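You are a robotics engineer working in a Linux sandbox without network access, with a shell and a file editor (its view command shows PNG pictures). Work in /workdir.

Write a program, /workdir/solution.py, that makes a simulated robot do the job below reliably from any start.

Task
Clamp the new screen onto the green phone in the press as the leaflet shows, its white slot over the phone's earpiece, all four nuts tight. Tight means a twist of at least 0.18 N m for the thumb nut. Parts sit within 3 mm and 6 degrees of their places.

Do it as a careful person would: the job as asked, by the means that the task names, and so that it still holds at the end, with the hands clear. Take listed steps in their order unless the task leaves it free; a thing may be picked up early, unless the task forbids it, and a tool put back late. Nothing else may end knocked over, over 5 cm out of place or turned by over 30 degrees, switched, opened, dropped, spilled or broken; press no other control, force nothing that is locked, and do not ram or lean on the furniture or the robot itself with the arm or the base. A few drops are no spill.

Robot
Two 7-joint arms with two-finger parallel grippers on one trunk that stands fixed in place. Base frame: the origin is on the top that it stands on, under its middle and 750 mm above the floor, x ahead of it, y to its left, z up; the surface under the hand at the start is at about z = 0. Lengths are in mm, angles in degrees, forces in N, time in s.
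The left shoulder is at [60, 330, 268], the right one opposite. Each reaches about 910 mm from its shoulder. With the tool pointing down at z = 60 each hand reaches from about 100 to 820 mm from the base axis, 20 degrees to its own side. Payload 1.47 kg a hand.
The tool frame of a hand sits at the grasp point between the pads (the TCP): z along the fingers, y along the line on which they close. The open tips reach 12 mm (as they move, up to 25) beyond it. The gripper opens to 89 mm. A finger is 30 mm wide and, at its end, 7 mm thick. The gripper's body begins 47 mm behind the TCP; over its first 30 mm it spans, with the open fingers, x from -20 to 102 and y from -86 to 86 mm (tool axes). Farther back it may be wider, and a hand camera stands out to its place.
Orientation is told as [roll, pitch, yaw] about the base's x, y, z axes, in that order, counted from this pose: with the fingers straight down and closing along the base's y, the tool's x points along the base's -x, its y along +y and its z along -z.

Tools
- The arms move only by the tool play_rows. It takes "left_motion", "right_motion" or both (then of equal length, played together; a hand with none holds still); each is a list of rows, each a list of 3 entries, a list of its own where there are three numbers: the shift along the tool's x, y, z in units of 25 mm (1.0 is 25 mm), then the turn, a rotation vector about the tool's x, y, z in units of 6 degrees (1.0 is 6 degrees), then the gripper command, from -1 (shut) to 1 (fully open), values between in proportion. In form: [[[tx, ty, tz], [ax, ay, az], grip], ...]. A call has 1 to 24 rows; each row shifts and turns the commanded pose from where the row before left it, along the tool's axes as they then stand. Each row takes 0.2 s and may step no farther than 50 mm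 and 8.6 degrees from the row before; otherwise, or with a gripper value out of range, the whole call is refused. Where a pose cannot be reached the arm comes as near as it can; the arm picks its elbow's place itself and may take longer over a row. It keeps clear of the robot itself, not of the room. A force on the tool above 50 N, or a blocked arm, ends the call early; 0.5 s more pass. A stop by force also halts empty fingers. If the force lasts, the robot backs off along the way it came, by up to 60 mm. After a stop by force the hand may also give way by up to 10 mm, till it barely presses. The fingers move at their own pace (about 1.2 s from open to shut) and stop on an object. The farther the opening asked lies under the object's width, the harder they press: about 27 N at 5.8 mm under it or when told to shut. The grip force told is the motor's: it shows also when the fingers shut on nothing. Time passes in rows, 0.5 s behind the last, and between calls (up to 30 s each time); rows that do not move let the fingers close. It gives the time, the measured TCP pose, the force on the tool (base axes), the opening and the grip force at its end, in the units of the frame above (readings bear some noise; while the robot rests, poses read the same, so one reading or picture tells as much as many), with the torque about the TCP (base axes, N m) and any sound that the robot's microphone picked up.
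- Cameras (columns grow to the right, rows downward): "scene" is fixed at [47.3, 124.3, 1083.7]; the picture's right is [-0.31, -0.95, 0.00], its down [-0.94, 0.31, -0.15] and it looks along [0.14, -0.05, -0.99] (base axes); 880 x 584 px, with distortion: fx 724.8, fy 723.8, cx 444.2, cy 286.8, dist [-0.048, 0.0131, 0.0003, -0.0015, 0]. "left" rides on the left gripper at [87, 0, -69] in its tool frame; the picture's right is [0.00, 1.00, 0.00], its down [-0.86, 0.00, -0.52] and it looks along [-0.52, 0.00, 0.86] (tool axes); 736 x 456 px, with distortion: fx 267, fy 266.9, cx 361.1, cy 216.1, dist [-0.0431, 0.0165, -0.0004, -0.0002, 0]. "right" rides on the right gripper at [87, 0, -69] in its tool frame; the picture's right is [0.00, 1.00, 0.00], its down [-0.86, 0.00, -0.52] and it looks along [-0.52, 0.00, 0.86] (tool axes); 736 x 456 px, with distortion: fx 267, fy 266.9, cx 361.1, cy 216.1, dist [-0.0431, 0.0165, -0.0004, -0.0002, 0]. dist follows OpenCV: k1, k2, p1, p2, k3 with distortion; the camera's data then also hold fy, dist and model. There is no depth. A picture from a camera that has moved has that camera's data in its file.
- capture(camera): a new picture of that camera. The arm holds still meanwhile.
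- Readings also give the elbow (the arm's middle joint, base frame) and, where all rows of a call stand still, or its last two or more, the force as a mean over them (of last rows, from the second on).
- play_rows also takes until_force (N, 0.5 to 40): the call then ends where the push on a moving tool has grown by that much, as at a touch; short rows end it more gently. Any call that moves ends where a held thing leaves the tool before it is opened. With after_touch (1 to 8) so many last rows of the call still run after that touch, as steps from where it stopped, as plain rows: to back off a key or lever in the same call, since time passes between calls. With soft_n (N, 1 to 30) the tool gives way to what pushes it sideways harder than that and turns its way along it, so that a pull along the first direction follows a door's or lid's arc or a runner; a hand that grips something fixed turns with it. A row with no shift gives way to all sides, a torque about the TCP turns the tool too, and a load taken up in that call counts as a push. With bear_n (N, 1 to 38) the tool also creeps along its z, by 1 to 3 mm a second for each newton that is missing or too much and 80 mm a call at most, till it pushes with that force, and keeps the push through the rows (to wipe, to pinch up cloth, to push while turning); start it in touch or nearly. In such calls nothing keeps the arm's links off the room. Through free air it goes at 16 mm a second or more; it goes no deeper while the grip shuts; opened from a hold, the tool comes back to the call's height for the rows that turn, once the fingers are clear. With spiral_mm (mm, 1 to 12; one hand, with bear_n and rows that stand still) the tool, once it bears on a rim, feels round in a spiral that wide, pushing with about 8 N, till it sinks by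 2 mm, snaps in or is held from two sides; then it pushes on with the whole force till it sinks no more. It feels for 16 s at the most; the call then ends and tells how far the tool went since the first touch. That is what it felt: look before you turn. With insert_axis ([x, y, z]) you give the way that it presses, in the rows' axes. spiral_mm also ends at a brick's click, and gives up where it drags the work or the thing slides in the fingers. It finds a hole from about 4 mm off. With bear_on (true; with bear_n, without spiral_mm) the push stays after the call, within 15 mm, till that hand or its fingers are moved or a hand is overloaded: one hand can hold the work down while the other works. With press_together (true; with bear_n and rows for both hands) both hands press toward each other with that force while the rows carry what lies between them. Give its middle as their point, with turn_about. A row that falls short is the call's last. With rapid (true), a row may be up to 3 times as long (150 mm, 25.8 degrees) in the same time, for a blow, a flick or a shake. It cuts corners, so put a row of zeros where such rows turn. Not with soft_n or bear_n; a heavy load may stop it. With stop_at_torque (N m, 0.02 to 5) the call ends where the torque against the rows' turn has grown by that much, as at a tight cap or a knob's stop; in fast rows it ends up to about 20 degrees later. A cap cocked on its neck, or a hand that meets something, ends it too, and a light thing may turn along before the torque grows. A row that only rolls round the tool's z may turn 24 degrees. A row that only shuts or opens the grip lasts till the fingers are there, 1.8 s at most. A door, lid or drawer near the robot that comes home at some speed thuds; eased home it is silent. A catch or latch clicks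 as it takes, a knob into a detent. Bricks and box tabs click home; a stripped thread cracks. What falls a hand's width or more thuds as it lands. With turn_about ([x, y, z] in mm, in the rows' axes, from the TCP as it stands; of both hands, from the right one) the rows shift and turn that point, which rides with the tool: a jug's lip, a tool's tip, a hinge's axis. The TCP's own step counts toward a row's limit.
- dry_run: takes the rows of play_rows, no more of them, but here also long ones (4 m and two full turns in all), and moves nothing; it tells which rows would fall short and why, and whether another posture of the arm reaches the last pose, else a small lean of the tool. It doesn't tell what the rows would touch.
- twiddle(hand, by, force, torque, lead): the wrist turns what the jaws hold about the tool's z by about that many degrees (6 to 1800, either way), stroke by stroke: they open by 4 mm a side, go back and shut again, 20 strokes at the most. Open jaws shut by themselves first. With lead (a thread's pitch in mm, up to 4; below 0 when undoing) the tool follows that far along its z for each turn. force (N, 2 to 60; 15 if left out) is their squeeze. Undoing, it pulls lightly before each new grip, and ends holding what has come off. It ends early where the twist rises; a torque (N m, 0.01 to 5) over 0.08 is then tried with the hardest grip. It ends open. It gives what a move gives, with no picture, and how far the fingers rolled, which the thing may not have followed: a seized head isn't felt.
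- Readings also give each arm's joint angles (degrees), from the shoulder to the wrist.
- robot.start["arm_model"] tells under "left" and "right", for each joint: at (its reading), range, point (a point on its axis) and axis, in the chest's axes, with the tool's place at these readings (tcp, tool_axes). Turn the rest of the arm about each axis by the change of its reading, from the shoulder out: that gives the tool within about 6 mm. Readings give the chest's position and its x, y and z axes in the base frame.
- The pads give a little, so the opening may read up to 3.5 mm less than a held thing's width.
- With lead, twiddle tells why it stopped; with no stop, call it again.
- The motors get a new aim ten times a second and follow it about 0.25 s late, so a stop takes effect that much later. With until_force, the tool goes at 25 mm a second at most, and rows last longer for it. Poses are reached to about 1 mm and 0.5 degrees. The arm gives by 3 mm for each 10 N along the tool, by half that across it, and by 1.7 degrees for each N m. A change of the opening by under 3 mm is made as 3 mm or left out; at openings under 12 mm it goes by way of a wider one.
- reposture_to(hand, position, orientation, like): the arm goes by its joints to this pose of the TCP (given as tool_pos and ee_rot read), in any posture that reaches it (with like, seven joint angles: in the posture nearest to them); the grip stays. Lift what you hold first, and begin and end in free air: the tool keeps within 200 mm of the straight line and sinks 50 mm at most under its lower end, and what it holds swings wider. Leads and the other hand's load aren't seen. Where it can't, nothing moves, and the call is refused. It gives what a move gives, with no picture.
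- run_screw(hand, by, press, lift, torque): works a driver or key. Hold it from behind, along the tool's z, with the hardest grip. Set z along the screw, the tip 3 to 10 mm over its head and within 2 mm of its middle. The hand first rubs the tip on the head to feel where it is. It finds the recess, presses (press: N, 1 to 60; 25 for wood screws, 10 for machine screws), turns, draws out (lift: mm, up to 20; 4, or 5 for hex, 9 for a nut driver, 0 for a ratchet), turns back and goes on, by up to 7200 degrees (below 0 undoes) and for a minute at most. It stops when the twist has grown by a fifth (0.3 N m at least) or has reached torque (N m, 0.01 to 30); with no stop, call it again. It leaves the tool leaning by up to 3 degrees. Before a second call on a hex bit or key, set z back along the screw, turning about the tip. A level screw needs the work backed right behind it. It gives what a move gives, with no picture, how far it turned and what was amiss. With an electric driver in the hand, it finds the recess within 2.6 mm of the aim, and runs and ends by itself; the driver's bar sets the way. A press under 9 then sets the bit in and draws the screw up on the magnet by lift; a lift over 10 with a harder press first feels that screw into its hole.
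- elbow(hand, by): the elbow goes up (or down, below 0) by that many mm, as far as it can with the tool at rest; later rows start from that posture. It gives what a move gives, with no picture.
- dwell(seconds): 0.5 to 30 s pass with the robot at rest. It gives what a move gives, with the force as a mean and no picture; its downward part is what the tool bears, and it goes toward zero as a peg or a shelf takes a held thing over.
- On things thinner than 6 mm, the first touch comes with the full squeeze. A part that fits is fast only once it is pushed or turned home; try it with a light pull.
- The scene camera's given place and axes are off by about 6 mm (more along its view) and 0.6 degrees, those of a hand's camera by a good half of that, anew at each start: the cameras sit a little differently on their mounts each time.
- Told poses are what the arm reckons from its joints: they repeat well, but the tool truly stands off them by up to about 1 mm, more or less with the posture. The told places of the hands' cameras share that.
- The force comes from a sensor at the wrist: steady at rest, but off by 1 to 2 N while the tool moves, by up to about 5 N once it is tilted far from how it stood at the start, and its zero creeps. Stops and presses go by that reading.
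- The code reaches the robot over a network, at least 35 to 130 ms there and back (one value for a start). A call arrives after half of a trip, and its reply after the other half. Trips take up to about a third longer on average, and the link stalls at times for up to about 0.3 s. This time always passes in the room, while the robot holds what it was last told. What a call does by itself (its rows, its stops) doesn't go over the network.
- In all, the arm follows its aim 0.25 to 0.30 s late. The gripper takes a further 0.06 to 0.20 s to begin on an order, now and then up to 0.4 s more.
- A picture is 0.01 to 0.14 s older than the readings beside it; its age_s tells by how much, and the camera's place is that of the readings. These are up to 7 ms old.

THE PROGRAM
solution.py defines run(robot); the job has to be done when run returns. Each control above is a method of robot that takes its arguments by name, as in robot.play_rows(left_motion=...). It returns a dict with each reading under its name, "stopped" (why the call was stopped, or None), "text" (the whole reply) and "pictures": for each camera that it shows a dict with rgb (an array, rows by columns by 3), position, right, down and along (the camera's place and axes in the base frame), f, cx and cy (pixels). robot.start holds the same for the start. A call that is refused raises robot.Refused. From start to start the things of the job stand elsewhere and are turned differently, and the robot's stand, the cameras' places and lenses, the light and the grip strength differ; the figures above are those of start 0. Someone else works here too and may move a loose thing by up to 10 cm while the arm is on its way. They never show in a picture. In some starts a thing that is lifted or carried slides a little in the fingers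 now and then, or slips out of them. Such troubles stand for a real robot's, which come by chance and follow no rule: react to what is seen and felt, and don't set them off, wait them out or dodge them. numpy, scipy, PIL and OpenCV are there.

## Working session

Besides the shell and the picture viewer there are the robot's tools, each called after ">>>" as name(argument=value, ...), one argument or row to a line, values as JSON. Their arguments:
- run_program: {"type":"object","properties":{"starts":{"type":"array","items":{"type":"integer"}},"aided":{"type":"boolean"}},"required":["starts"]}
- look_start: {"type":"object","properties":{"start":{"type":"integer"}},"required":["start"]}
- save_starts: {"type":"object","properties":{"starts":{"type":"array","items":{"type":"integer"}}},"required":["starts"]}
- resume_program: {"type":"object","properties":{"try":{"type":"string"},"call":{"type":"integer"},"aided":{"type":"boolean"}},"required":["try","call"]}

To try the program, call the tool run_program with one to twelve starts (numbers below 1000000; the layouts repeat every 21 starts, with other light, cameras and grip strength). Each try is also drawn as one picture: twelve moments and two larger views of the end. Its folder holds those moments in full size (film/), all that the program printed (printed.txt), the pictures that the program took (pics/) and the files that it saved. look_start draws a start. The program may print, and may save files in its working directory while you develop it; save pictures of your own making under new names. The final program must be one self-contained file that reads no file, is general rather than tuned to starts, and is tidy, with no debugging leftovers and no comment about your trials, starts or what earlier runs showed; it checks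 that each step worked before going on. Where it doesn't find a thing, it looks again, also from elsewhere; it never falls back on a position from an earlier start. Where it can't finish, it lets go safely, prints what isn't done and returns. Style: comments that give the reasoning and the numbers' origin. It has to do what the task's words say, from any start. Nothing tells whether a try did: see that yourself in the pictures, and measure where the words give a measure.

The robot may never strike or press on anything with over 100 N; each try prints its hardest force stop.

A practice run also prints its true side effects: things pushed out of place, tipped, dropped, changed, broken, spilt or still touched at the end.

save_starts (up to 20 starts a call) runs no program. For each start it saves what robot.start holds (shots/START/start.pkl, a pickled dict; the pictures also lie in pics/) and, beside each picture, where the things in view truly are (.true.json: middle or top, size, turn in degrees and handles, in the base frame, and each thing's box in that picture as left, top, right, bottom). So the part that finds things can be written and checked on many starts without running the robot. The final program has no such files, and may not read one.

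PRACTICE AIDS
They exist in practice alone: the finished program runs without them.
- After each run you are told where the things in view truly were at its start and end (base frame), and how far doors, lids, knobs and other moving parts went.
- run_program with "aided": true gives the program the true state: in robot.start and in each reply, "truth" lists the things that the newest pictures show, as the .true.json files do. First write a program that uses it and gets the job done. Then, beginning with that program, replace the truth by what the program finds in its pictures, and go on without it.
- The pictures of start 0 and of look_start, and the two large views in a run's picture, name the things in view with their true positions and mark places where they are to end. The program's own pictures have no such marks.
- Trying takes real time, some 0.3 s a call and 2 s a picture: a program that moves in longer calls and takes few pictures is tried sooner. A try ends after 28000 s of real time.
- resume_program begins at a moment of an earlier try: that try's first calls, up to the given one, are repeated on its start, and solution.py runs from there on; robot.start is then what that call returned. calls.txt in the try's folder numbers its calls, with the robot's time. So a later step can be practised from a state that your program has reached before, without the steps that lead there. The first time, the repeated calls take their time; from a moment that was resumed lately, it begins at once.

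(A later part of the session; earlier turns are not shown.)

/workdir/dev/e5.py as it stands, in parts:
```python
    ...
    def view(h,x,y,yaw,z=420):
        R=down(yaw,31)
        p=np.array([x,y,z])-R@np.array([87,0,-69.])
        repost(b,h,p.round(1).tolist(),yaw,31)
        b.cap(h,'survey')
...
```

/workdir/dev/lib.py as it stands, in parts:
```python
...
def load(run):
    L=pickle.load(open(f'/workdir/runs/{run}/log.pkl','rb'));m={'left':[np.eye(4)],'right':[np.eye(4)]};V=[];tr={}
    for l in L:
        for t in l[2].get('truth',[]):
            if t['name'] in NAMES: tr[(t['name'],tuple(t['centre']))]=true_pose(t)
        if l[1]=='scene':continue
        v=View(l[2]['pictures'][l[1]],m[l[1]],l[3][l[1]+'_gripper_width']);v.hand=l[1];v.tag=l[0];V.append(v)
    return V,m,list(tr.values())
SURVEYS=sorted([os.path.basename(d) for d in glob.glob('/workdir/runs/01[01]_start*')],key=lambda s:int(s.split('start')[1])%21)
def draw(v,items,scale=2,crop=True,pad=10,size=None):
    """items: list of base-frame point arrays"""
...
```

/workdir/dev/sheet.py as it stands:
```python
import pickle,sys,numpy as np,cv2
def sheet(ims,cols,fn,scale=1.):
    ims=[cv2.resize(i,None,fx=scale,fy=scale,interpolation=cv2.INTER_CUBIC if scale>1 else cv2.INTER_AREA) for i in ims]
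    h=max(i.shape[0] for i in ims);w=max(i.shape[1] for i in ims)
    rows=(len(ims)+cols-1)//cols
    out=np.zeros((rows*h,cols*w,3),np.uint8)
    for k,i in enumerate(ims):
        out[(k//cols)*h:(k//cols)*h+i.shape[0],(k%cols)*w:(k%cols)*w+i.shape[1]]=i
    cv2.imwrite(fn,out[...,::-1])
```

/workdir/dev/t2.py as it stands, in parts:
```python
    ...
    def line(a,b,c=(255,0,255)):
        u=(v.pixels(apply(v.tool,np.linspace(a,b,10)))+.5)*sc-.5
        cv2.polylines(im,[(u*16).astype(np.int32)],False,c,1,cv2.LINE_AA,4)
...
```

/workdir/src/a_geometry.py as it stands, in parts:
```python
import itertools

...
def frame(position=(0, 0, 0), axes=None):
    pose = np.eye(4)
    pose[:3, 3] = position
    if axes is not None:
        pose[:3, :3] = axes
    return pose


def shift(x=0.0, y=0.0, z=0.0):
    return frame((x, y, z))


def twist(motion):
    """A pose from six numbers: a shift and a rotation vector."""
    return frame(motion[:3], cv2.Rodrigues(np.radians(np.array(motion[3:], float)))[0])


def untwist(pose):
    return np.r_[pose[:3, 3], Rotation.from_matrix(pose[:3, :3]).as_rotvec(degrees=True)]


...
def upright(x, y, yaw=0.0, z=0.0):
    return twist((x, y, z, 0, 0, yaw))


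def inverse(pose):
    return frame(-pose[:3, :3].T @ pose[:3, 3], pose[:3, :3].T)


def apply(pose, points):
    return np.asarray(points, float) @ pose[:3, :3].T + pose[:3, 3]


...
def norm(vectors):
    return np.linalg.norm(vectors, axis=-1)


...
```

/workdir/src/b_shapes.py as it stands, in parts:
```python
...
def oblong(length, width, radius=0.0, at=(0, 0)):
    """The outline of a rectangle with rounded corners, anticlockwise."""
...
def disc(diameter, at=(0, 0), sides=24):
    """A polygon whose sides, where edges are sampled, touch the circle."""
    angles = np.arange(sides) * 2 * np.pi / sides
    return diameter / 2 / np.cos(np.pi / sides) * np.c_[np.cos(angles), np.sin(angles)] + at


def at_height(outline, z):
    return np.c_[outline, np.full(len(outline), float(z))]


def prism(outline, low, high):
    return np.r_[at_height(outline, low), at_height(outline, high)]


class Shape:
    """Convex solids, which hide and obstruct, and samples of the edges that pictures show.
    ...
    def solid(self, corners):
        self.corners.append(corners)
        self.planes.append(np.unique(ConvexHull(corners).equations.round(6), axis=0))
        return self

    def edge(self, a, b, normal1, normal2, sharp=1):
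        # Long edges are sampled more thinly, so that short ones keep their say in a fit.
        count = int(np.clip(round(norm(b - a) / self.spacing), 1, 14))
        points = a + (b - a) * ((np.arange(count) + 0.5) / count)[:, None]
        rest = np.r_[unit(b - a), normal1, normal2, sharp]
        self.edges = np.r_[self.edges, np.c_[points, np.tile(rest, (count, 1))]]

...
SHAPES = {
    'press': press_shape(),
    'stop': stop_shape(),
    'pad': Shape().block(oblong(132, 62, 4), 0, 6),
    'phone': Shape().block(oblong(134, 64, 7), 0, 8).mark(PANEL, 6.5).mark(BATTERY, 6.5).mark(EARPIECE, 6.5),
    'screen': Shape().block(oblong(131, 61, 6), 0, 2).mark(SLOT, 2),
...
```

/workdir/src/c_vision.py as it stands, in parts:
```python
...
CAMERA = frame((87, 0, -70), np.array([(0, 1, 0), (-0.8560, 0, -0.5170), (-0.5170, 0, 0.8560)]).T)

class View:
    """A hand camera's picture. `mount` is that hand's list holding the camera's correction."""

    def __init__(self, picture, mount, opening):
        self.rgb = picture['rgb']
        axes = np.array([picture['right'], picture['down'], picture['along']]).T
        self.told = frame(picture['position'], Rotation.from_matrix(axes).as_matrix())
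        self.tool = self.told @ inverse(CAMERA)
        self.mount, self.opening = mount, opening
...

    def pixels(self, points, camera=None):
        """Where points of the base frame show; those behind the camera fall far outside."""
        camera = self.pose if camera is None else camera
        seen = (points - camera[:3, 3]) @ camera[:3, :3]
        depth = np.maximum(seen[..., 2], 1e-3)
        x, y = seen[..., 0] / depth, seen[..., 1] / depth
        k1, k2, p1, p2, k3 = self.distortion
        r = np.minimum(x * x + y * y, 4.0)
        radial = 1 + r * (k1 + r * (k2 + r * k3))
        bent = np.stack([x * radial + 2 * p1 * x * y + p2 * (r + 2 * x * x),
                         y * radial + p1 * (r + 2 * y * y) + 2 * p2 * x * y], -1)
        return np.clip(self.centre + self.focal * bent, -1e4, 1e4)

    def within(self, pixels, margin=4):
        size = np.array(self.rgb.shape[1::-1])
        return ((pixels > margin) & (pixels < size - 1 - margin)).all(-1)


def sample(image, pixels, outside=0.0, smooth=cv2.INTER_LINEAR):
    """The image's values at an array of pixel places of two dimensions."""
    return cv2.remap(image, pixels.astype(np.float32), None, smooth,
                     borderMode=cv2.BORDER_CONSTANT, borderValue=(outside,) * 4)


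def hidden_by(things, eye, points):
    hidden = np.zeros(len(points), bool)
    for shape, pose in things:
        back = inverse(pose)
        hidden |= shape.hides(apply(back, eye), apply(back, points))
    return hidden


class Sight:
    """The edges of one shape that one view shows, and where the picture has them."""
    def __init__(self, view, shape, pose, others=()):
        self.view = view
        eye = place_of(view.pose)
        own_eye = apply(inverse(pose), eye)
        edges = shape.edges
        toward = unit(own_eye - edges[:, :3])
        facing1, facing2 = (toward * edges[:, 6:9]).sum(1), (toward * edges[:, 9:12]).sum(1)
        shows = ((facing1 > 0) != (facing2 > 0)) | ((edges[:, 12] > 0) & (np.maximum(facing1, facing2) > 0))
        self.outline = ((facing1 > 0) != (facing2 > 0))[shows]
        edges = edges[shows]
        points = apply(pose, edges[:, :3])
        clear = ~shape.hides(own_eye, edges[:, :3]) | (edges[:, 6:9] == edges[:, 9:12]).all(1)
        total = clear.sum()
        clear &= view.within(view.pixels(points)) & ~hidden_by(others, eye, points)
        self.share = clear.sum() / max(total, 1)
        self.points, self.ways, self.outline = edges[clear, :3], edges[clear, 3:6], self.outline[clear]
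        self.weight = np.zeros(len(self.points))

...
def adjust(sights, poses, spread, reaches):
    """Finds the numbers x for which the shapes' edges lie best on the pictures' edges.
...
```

View /workdir/pics/s.png

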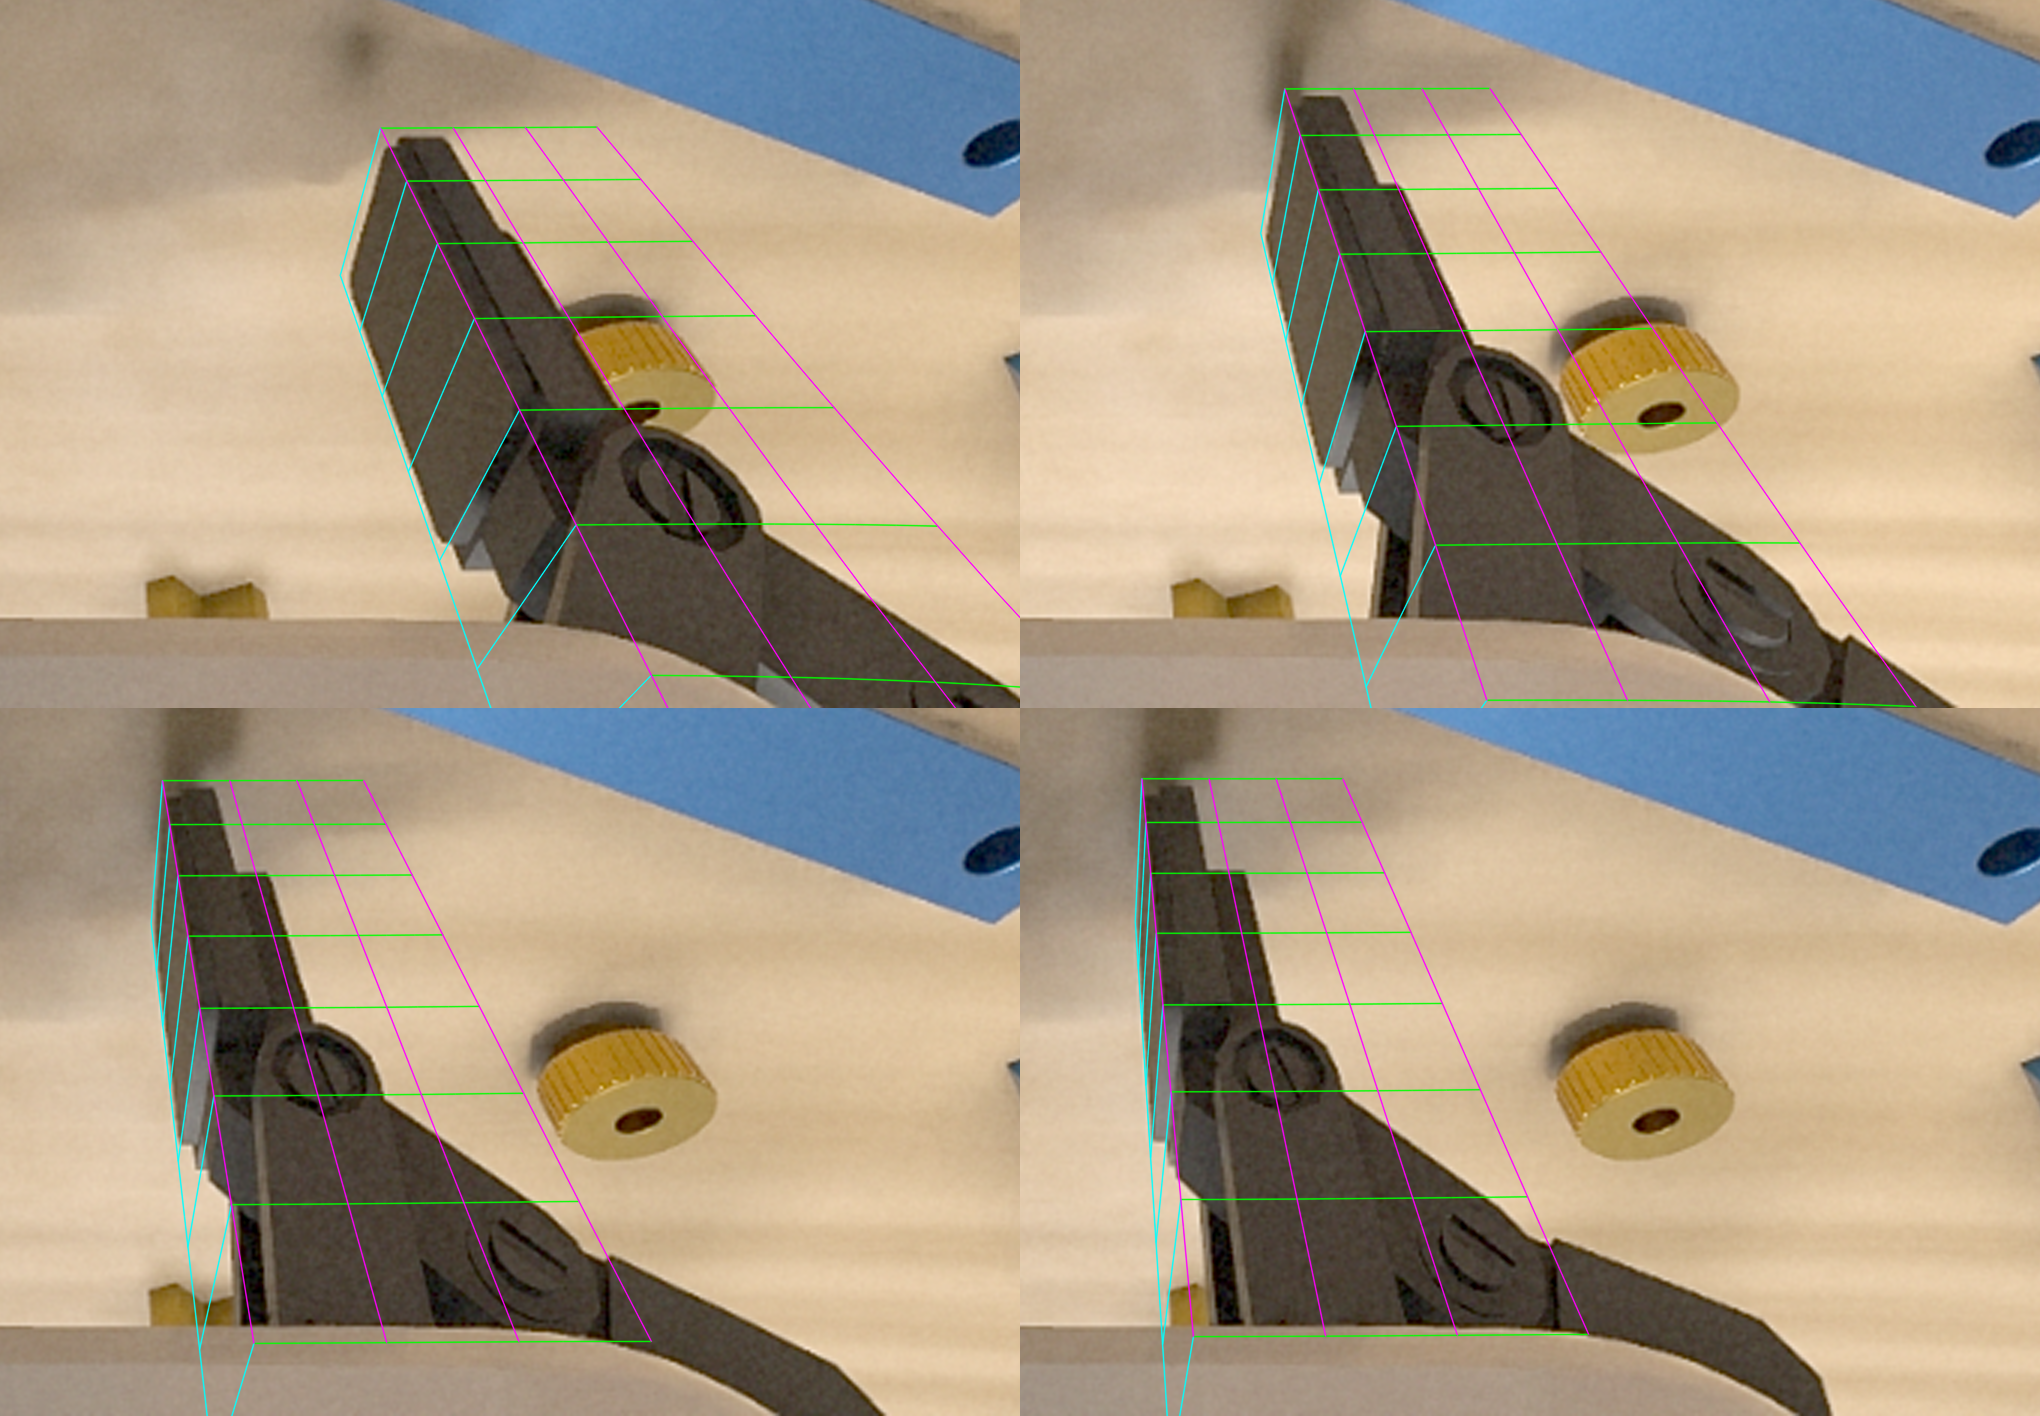

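```bash
cd /workdir/dev; cat >> ../src/b_shapes.py <<'E'

OPEN = 89.0


def tip_reach(opening):
    """How far the tips stand beyond the TCP: the fingers swing on links of 55 mm."""
    return np.sqrt(55 ** 2 - ((opening - 17.9) / 2) ** 2) - 29.6


def finger_sections(opening):
    """A finger's sections from its tip up, as (half width, inner y, outer y, z) at both ends."""
    y, z = opening / 2, tip_reach(opening)
    return (((15, y, y + 7.5, z), (15, y, y + 7.5, z - 20)),
            ((15, y, y + 13.5, z - 20), (15, y, y + 13.5, z - 42)),
            ((19, y, y + 17, z - 42), (19, y, y + 36, z - 62)),
            ((19, y, y + 36, z - 62), (19, min(y, 20), y + 42, -77)))


@functools.lru_cache(maxsize=None)
def hand_shape(opening, margin=1.5):
    """What of the hand its own camera sees, grown by a margin, in the tool frame."""
    shape = Shape().solid(prism(oblong(66 + 2 * margin, 120), -140, margin - 47))
    for side in (1, -1):
        for section in finger_sections(opening):
            shape.solid(np.array([(sx * (half + margin), side * y, z + grow * margin)
                                  for (half, inner, outer, z), grow in zip(section, (1, -1))
                                  for sx in (1, -1) for y in (inner - margin, outer + margin)]))
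    return shape
E
sed -i 's/^import itertools/import functools\nimport itertools/' ../src/a_geometry.py
python3 - <<'E'
p='/workdir/src/c_vision.py';s=open(p).read()
a=s.index('class View:');b=s.index('    def pixels(')
s=s[:a]+'''class Mount:
    """What is learnt of a hand's told camera pose: how the camera sits, and how the arm stands off."""

    def __init__(self):
        self.camera, self.arm = np.eye(4), np.eye(4)
        self.known = False


class View:
    """A picture of a hand's camera."""

    def __init__(self, picture, mount, opening):
        self.rgb = picture['rgb']
        axes = np.array([picture['right'], picture['down'], picture['along']]).T
        self.told = frame(picture['position'], Rotation.from_matrix(axes).as_matrix())
        self.mount, self.opening = mount, opening
        self.focal = np.array([picture['f'], picture.get('fy', picture['f'])])
        self.centre = np.array([picture['cx'], picture['cy']])
        self.distortion = picture.get('dist', (0, 0, 0, 0, 0))
        # Blur mixes light, not pixel values: only in linear light does an edge stay in its place.
        self.light = cv2.GaussianBlur((self.rgb.astype(np.float32) / 255) ** 2.2, (0, 0), 0.6)

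    @property
    def pose(self):
        return self.mount.arm @ self.told @ self.mount.camera

    @property
    def tool(self):
        return self.mount.arm @ self.told @ inverse(CAMERA)

    @property
    def hand(self):
        """The hand as a thing that hides others; widely, while the camera's place on it is unsure."""
        return hand_shape(round(self.opening), 1.5 if self.mount.known else 6.0), self.tool

'''+s[b:]
s=s.replace("~hidden_by(others, eye, points)","~hidden_by([view.hand, *others], eye, points)")
open(p,'w').write(s)
p='/workdir/dev/lib.py';s=open(p).read()
s=s.replace("m={'left':[np.eye(4)],'right':[np.eye(4)]}","m={'left':Mount(),'right':Mount()}").replace("v.hand=l[1]","v.side=l[1]")
open(p,'w').write(s)
E
cat > t3.py <<'E'
from lib import *
import time
def calibrate(views,mounts,parts,reaches):
    ms=list(mounts)
    pairs=[(k,Sight(v,SHAPES[kind],T,[(SHAPES['press'],[T for kk,T in parts if kk=='press'][0])] if kind!='press' else [])) for k,(kind,T) in enumerate(parts) for v in views if v.within(v.pixels(T[:3,3]))]
    pairs=[(k,s) for k,s in pairs if s.share>.6]
    def poses(x):
        cams=[(m.arm@shift(*x[9*i+6:9*i+9]),m.camera@twist(x[9*i:9*i+6])) for i,m in enumerate(ms)]
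        Ts=[T@upright(*x[18+3*k:21+3*k]) for k,(_,T) in enumerate(parts)]
        return [(Ts[k],cams[ms.index(s.view.mount)][0]@s.view.told@cams[ms.index(s.view.mount)][1]) for k,s in pairs]
    x=adjust([s for k,s in pairs],poses,[4,4,7,.5,.5,.5,.7,.7,.7]*2+[5,5,5]*len(parts),reaches)
    for i,m in enumerate(ms): m.arm=m.arm@shift(*x[9*i+6:9*i+9]);m.camera=m.camera@twist(x[9*i:9*i+6]);m.known=True
    return [(kind,T@upright(*x[18+3*k:21+3*k])) for k,(kind,T) in enumerate(parts)]
out={}
for run in SURVEYS:
    V,m,tr=load(run);t=time.time()
    p=calibrate(V,m.values(),tr,(8,6,4,3,2));p=calibrate(V,m.values(),p,(2,1.5,1.5))
    e=np.array([untwist(inverse(a[1])@b[1])[[0,1,5]] for a,b in zip(tr,p)])
    d=np.array([b[1][:2,3]-a[1][:2,3] for a,b in zip(tr,p)])
    print(run[9:],*[np.r_[untwist(mm.camera),mm.arm[:3,3]].round(1) for mm in m.values()],d.mean(0),abs(d).max().round(1),round(time.time()-t))
    out[run]=(m,p)
pickle.dump({k:({h:(mm.camera,mm.arm) for h,mm in m.items()},p) for k,(m,p) in out.items()},open('cal.pkl','wb'))
E
python3 t3.py
```

```text
21 [-2.5 -0.1  8.8  0.4 -0.2  0.1  0.9 -0.7 -0.2] [-1.   5.7 -7.3  0.3 -0.2 -0.2 -1.2  0.8  0. ] [ 0.85 -0.46] 1.6 3
22 [ 2.2  0.8  0.5 -0.  -0.4  0.4  0.6  1.  -0.1] [ 4.7  0.7 -7.   0.1 -0.1  0.4 -0.8 -1.2  0.1] [0.73 0.39] 2.1 3
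2 [-0.3  1.8  2.4 -0.1  0.2  0.  -0.9 -0.3 -0. ] [ 0.8  2.1 -0.9  0.1 -0.1 -0.1  1.3  0.2  0. ] [-1.26  0.4 ] 1.7 3
3 [ 0.3  1.1  5.9 -0.2  0.4  0.1 -0.3  0.5 -0.1] [ 3.3  1.9 -0.6  0.2  0.  -0.2  0.2 -0.3 -0.1] [ 0.21 -0.49] 1.1 3
4 [ 0.7  1.1  4.2  0.3 -0.3  0.5 -0.5  0.5 -0.3] [ 0.2  2.7 -0.7 -0.1  0.1  0.1  0.6 -0.6 -0.1] [-0.29  0.39] 1.1 3
5 [-0.3 -2.7 -2.2  0.3  0.4 -0.2 -0.4  0.7  0.1] [-0.7 -0.6 -3.6  0.2 -0.5 -0.   0.4 -1.1  0. ] [0.01 1.27] 7.8 3
6 [-1.6  2.7  2.3  0.5 -0.2 -0.2  0.7  1.2 -0.1] [-0.7  2.6  0.4  0.5  0.6 -0.2 -1.2 -1.2 -0. ] [ 1.63 -0.18] 2.9 3
7 [ 0.4 -0.6 -3.1  0.2  0.2 -0.   0.5 -0.2  0. ] [ 1.7  1.6 -4.2 -0.2 -0.1  0.1 -0.3  0.2  0. ] [-0.72  0.11] 1.2 3
8 [-0.   1.2 -5.8  0.2  0.  -0.4 -0.6 -0.3 -0. ] [ 4.8  1.3  4.5  0.2  0.1 -0.4  0.7  0.3 -0.1] [-0.09  0.09] 2.0 3
9 [-0.2 -0.5 -2.5 -0.1 -0.   0.2 -0.2  0.5  0. ] [ 2.3  1.8 -1.7 -0.1  0.1 -0.1  0.  -0.5  0.1] [0.3  0.13] 1.3 3
10 [-1.8  2.2 -3.2  0.4  0.2 -0.2 -0.1  0.8  0. ] [ 2.3  1.4 -3.4 -0.3  0.2  0.2  0.2 -0.8  0.1] [-0.29 -0.01] 0.9 3
11 [ 1.2  3.6 -6.9  0.2 -0.1  0.1  0.4  0.8  0. ] [ 2.  -1.6  2.8  0.3  0.1 -0.  -0.5 -1.  -0. ] [0.45 0.57] 1.2 3
33 [ 1.8  2.9  4.4 -0.3  0.3  0.4 -0.7 -0.4 -0. ] [ 4.1 -1.8 -5.1 -0.2  0.4 -0.1  0.8  0.4  0. ] [-0.25 -0.16] 0.8 3
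13 [-0.1 -1.5  4.2  0.2  0.1 -0.1  0.3  0.8 -0.1] [-0.7  1.6  1.9  0.1  0.2  0.4 -0.5 -0.7 -0. ] [ 0.49 -0.34] 1.9 3
14 [-0.  -1.1 -2.2  0.2  0.3 -0.4  0.4  0.2 -0. ] [ 3.3 -0.2 -5.3  0.1 -0.1 -0.3 -0.8 -0.1  0.1] [ 1.19 -0.19] 1.7 3
15 [-2.1  1.7  2.  -0.1 -0.  -0.3  0.2 -0.2 -0.1] [ 0.7  1.   0.3  0.   0.2 -0.2 -0.4  0.4  0. ] [ 0.41 -0.36] 1.5 3
16 [-0.3  0.8 -6.7  0.3 -0.   0.2  0.4  0.7  0.2] [-0.2  0.5  1.4 -0.1  0.   0.4 -0.7 -0.6  0.1] [ 0.85 -0.18] 2.1 3
17 [ 1.8  2.4  0.6  0.   0.2 -0.  -0.5  0.4 -0. ] [-3.  -0.8 -1.4  0.2  0.2  0.4  0.8 -0.4  0. ] [-0.82 -0.22] 1.6 3
18 [ 1.  -0.2  4.4  0.2 -0.1  0.  -0.2  0.4 -0.1] [-0.3  2.3 -1.6  0.3 -0.4 -0.1  0.2 -0.7  0. ] [0.01 0.89] 1.7 3
19 [ 2.7  3.5 -2.8  0.4 -0.2  0.4 -0.4  0.1  0.1] [ 2.2  4.6  5.6  0.2  0.3  0.2  0.4 -0.2 -0.1] [0.   0.11] 1.1 3
20 [ 1.   2.6 -0.7  0.3 -0.1 -0.2 -0.2  0.7 -0. ] [ 2.7 -1.5  0.2 -0.2 -0.3 -0.4  0.  -0.6  0.1] [ 0.52 -0.41] 2.1 3
```

```bash
cd /workdir/dev; cat >> lib.py <<'E'
def loadcal(run):
    V,m,tr=load(run);c,p=pickle.load(open('/workdir/dev/cal.pkl','rb'))[run]
    for h in m: m[h].camera,m[h].arm=c[h];m[h].known=True
    return V,m,p
E
cat > t4.py <<'E'
from lib import *
def fshape(w,i=.7,o=7.2,o2=13.0,tip=1.5):
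    sh=Shape(2.5);e=tip_reach(w);y=w/2;n=(1,0,-1)
    for s in (1,-1):
        A=np.array
        sh.edge(A((15,s*(y+o),e-4)),A((15,s*(y+o),e-17)),n,n)
        sh.edge(A((15,s*(y+o2),e-23)),A((15,s*(y+o2),e-36)),n,n)
        sh.edge(A((-15,s*(y+i),e-5)),A((-15,s*(y+i),e-36)),n,n)
        sh.edge(A((-11,s*(y+i),e-.5)),A((11,s*(y+i),e-.5)),n,n)
        sh.edge(A((15,s*(y+2.5),e-tip)),A((15,s*(y+6.5),e-tip)),n,n)
    return sh
View.hand=property(lambda s:(Shape(),np.eye(4)))
R=[];ims=[]
for run in SURVEYS:
    V,m,p=loadcal(run)
    for h in m:
        vs=[v for v in V if v.side==h]
        S=[Sight(v,fshape(v.opening),v.tool) for v in vs]
        x=adjust(S,lambda x:[(s.view.tool@shift(*x),None) for s in S],[3,3,3],(6,4,3,2,1.5))
        R.append(x)
        if len(ims)<4: ims.append(draw(vs[0],[apply(vs[0].tool@shift(*x),S[0].points)],3))
R=np.array(R);print(R.T.round(1));print(np.median(R,0),R.std(0))
sheet(ims,2,'/workdir/pics/s.png')
E
python3 t4.py
```

```text
[[-1.5 -1.9 -0.6 -1.8 -1.9 -1.2 -1.5 -1.1 -0.7 -1.1 -1.1 -1.4 -1.8 -1.4 -1.3 -1.1 -0.7 -1.2 -1.3 -1.5 -1.7 -1.4 -1.7 -1.7 -1.4 -2.3 -0.6 -0.6 -1.2 -1.  -1.6 -1.  -1.3 -1.1 -1.1 -0.9 -1.5 -0.9 -1.5
  -1.4 -2.  -0.8]
 [ 0.4  1.2  0.7  0.9  0.4  0.6  0.7  0.9  0.4  1.  -0.5  0.5  0.6  0.5  0.6  0.6  0.   0.6  0.6  0.8  0.3  0.8  0.7  0.4  0.5  0.4  0.5  0.4  0.7  0.6  0.7  0.6  0.1  0.4  0.3  1.   0.2  0.5  0.3
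   0.5  0.8  0.7]
 [-0.6 -0.9 -1.1 -0.7  0.  -0.6 -0.1 -1.3 -1.  -1.1 -1.7 -0.4 -0.5 -1.4 -0.3 -0.7 -1.1 -1.3 -0.4 -0.9  0.1 -0.6  0.3 -0.7 -0.3 -0.6 -0.7 -1.7 -0.4 -0.9 -0.2 -0.8 -0.4 -1.1 -0.8 -0.7 -0.5 -0.8  0.3
  -0.5 -0.1 -1.2]]
[-1.32  0.55 -0.69] [0.4  0.29 0.47]
```

```bash
cd /workdir/dev; cat > t5.py <<'E'
from lib import *
import matplotlib
E
python3 t5.py 2>&1 | tail -1; cat > t5.py <<'E'
from lib import *
rng=np.random.default_rng(0)
D={}
def feat(c):
    l=np.log(c+0.004);return np.c_[l[:,0]-l[:,1],l[:,2]-l[:,1],l.mean(1)]
def top(kind):
    if kind=='stop': return {'stop':np.array([(-12,-2.5,19),(-19,-2.5,19),(-2.5,-12,19),(-2.5,-19,19),(-5,-5,19)])}
    if kind=='nut': return {'nut':at_height(disc(18,sides=8),16)}
    if kind=='washer': return {'washer':at_height(disc(14,sides=8),4)}
    g=lambda l,w,z,c=0:np.c_[rng.uniform(-l/2,l/2,20)+c,rng.uniform(-w/2,w/2,20),np.full(20,z)]
    if kind=='phone': return {'panel':g(50,44,7,14),'orange':g(16,6,7,-31.7),'bezel':g(3,44,7,49.5)}
    return {kind:{'press':g(170,50,14),'pad':g(120,50,6),'screen':g(100,50,2,-5),'plate':g(120,50,10),'bar':g(75,16,12)}[kind]}
for run in SURVEYS:
    V,m,p=loadcal(run);W=[]
    for v in V:
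        P=np.c_[rng.uniform(0,480,3000),rng.uniform(-450,550,3000),np.zeros(3000)]
        uv=v.pixels(P);ok=v.within(uv)&~hidden_by([v.hand],v.pose[:3,3],P)
        f=feat(sample(v.light,uv[ok][None])[0]);w=np.median(f,0);W.append(w)
        D.setdefault('table',[]).append((f-w)[:60])
        for kind,T in p:
            for name,Q in top(kind).items():
                Q=apply(T,Q);uv=v.pixels(Q);ok=v.within(uv)&~hidden_by([v.hand],v.pose[:3,3],Q)
                if ok.all() and norm(Q[0,:2]-v.pose[:2,3])<330: D.setdefault(name,[]).append(feat(sample(v.light,uv[None])[0])-w)
    W=np.array(W);print(run[9:],W[:4].mean(0),W[:4].std(0),W[4:].mean(0),W[4:].std(0))
cols={'table':(150,150,150),'stop':(255,200,0),'nut':(170,90,0),'washer':(255,0,255),'panel':(0,200,0),'orange':(255,120,60),'bezel':(0,90,0),'press':(0,170,170),'pad':(255,0,0),'screen':(0,0,0),'plate':(130,130,255),'bar':(0,0,255)}
ims=[np.full((800,900,3),255,np.uint8) for _ in range(2)]
for k,c in cols.items():
    f=np.concatenate(D[k]);print(k,len(f),*np.percentile(f,[3,15,50,85,97],axis=0).T)
    for a,b,l in f[rng.permutation(len(f))[:1500]]:
        cv2.circle(ims[0],(int(500+a*170),int(450-b*150)),1,c,-1);cv2.circle(ims[1],(int(450+b*150),int(250-l*150)),1,c,-1)
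for im,(x0,y0,sx,sy) in zip(ims,((500,450,170,150),(450,250,150,150))):
    for t in range(-3,4):
        cv2.line(im,(x0+t*sx,0),(x0+t*sx,800),(220,220,220) if t else (0,0,0));cv2.line(im,(0,y0-t*sy),(900,y0-t*sy),(220,220,220) if t else (0,0,0))
sheet(ims,2,'/workdir/pics/s.png')
E
python3 t5.py
```

```text
ModuleNotFoundError: No module named 'matplotlib'
21 [ 0.51 -0.66 -1.62] [0.   0.01 0.05] [ 0.43 -0.61 -1.58] [0.01 0.02 0.13]
22 [ 0.65 -0.89 -1.73] [0.01 0.03 0.11] [ 0.58 -0.85 -1.49] [0.01 0.01 0.1 ]
2 [ 0.54 -0.75 -1.98] [0.01 0.01 0.14] [ 0.65 -0.82 -1.83] [0.01 0.01 0.15]
3 [ 0.51 -0.72 -2.15] [0.01 0.03 0.13] [ 0.45 -0.65 -2.09] [0.01 0.01 0.13]
4 [ 0.46 -0.64 -1.02] [0.02 0.02 0.13] [ 0.5  -0.71 -1.49] [0.01 0.02 0.23]
5 [ 0.57 -0.78 -1.82] [0.   0.01 0.06] [ 0.52 -0.75 -2.05] [0.01 0.01 0.11]
6 [ 0.34 -0.61 -1.64] [0.   0.   0.02] [ 0.25 -0.55 -1.83] [0.01 0.02 0.09]
7 [ 0.55 -0.67 -1.87] [0.02 0.03 0.11] [ 0.54 -0.71 -2.4 ] [0.01 0.02 0.05]
8 [ 0.51 -0.75 -2.13] [0.01 0.01 0.09] [ 0.48 -0.8  -2.18] [0.01 0.02 0.14]
9 [ 0.44 -0.72 -1.5 ] [0.   0.01 0.1 ] [ 0.47 -0.68 -1.78] [0.01 0.01 0.13]
10 [ 0.48 -0.72 -1.4 ] [0.01 0.02 0.15] [ 0.6  -0.82 -1.87] [0.   0.01 0.17]
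11 [ 0.44 -0.72 -1.54] [0.01 0.01 0.09] [ 0.36 -0.56 -1.42] [0.03 0.03 0.18]
33 [ 0.45 -0.73 -1.6 ] [0.02 0.03 0.14] [ 0.56 -0.77 -1.9 ] [0.03 0.02 0.2 ]
13 [ 0.51 -0.73 -1.7 ] [0.01 0.01 0.16] [ 0.43 -0.7  -1.73] [0.   0.01 0.08]
14 [ 0.49 -0.68 -1.9 ] [0.01 0.02 0.09] [ 0.54 -0.72 -1.92] [0.01 0.01 0.09]
15 [ 0.5  -0.74 -1.91] [0.01 0.01 0.06] [ 0.46 -0.69 -1.98] [0.01 0.01 0.16]
16 [ 0.49 -0.83 -1.65] [0.   0.01 0.07] [ 0.47 -0.85 -1.98] [0.01 0.01 0.1 ]
17 [ 0.35 -0.54 -2.15] [0.   0.01 0.08] [ 0.58 -0.67 -1.72] [0.01 0.02 0.07]
18 [ 0.45 -0.7  -1.9 ] [0.01 0.03 0.12] [ 0.46 -0.73 -1.77] [0.01 0.01 0.09]
19 [ 0.46 -0.64 -1.86] [0.01 0.01 0.17] [ 0.47 -0.62 -2.24] [0.02 0.03 0.21]
20 [ 0.55 -0.72 -1.93] [0.01 0.01 0.18] [ 0.51 -0.68 -1.86] [0.02 0.03 0.16]
table 11340 [-0.9  -0.38 -0.    0.06  0.16] [-0.23 -0.1  -0.    0.52  0.82] [-1.87 -0.74 -0.    0.44  0.79]
stop 1420 [-0.09 -0.02  0.01  0.04  0.06] [-1.85 -1.66 -1.36 -1.1  -0.93] [-0.43 -0.12  0.22  0.48  0.65]
nut 1128 [-0.43 -0.13  0.09  0.15  0.18] [-1.63 -1.55 -1.47 -1.16 -0.38] [-1.25 -1.   -0.02  0.78  1.38]
washer 3488 [-0.46 -0.4  -0.37 -0.34 -0.32] [0.46 0.48 0.51 0.55 0.6 ] [0.8  1.04 1.27 1.42 1.53]
panel 1080 [-0.48 -0.43 -0.4  -0.37 -0.34] [0.43 0.46 0.5  0.54 0.56] [-0.06  0.19  0.54  0.87  1.06]
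orange 1100 [0.51 0.64 0.79 0.87 0.94] [-1.66 -1.16 -0.87 -0.38 -0.19] [-1.02 -0.79 -0.43  0.03  0.37]
bezel 1040 [-0.55 -0.5  -0.45 -0.41 -0.38] [0.55 0.58 0.63 0.67 0.71] [-2.49 -2.24 -1.91 -1.61 -1.33]
press 1700 [-0.96 -0.9  -0.83 -0.75 -0.71] [0.71 0.74 0.78 0.81 0.85] [-0.94 -0.69 -0.45 -0.19  0.06]
pad 1760 [1.36 1.41 1.46 1.52 1.55] [-0.07 -0.01  0.04  0.09  0.13] [-1.16 -0.97 -0.76 -0.56 -0.32]
screen 1480 [-0.88 -0.77 -0.58 -0.48 -0.39] [0.61 0.69 0.79 0.88 0.92] [-2.86 -2.63 -2.4  -1.96  0.89]
plate 1080 [-0.66 -0.54 -0.46 -0.41 -0.37] [0.5  0.55 0.61 0.67 0.71] [-0.52 -0.12  0.33  0.81  1.21]
bar 3720 [-2.13 -2.1  -2.04 -1.94 -1.81] [1.76 1.83 1.89 1.94 1.98] [-1.68 -1.12 -0.44  0.02  0.29]
```

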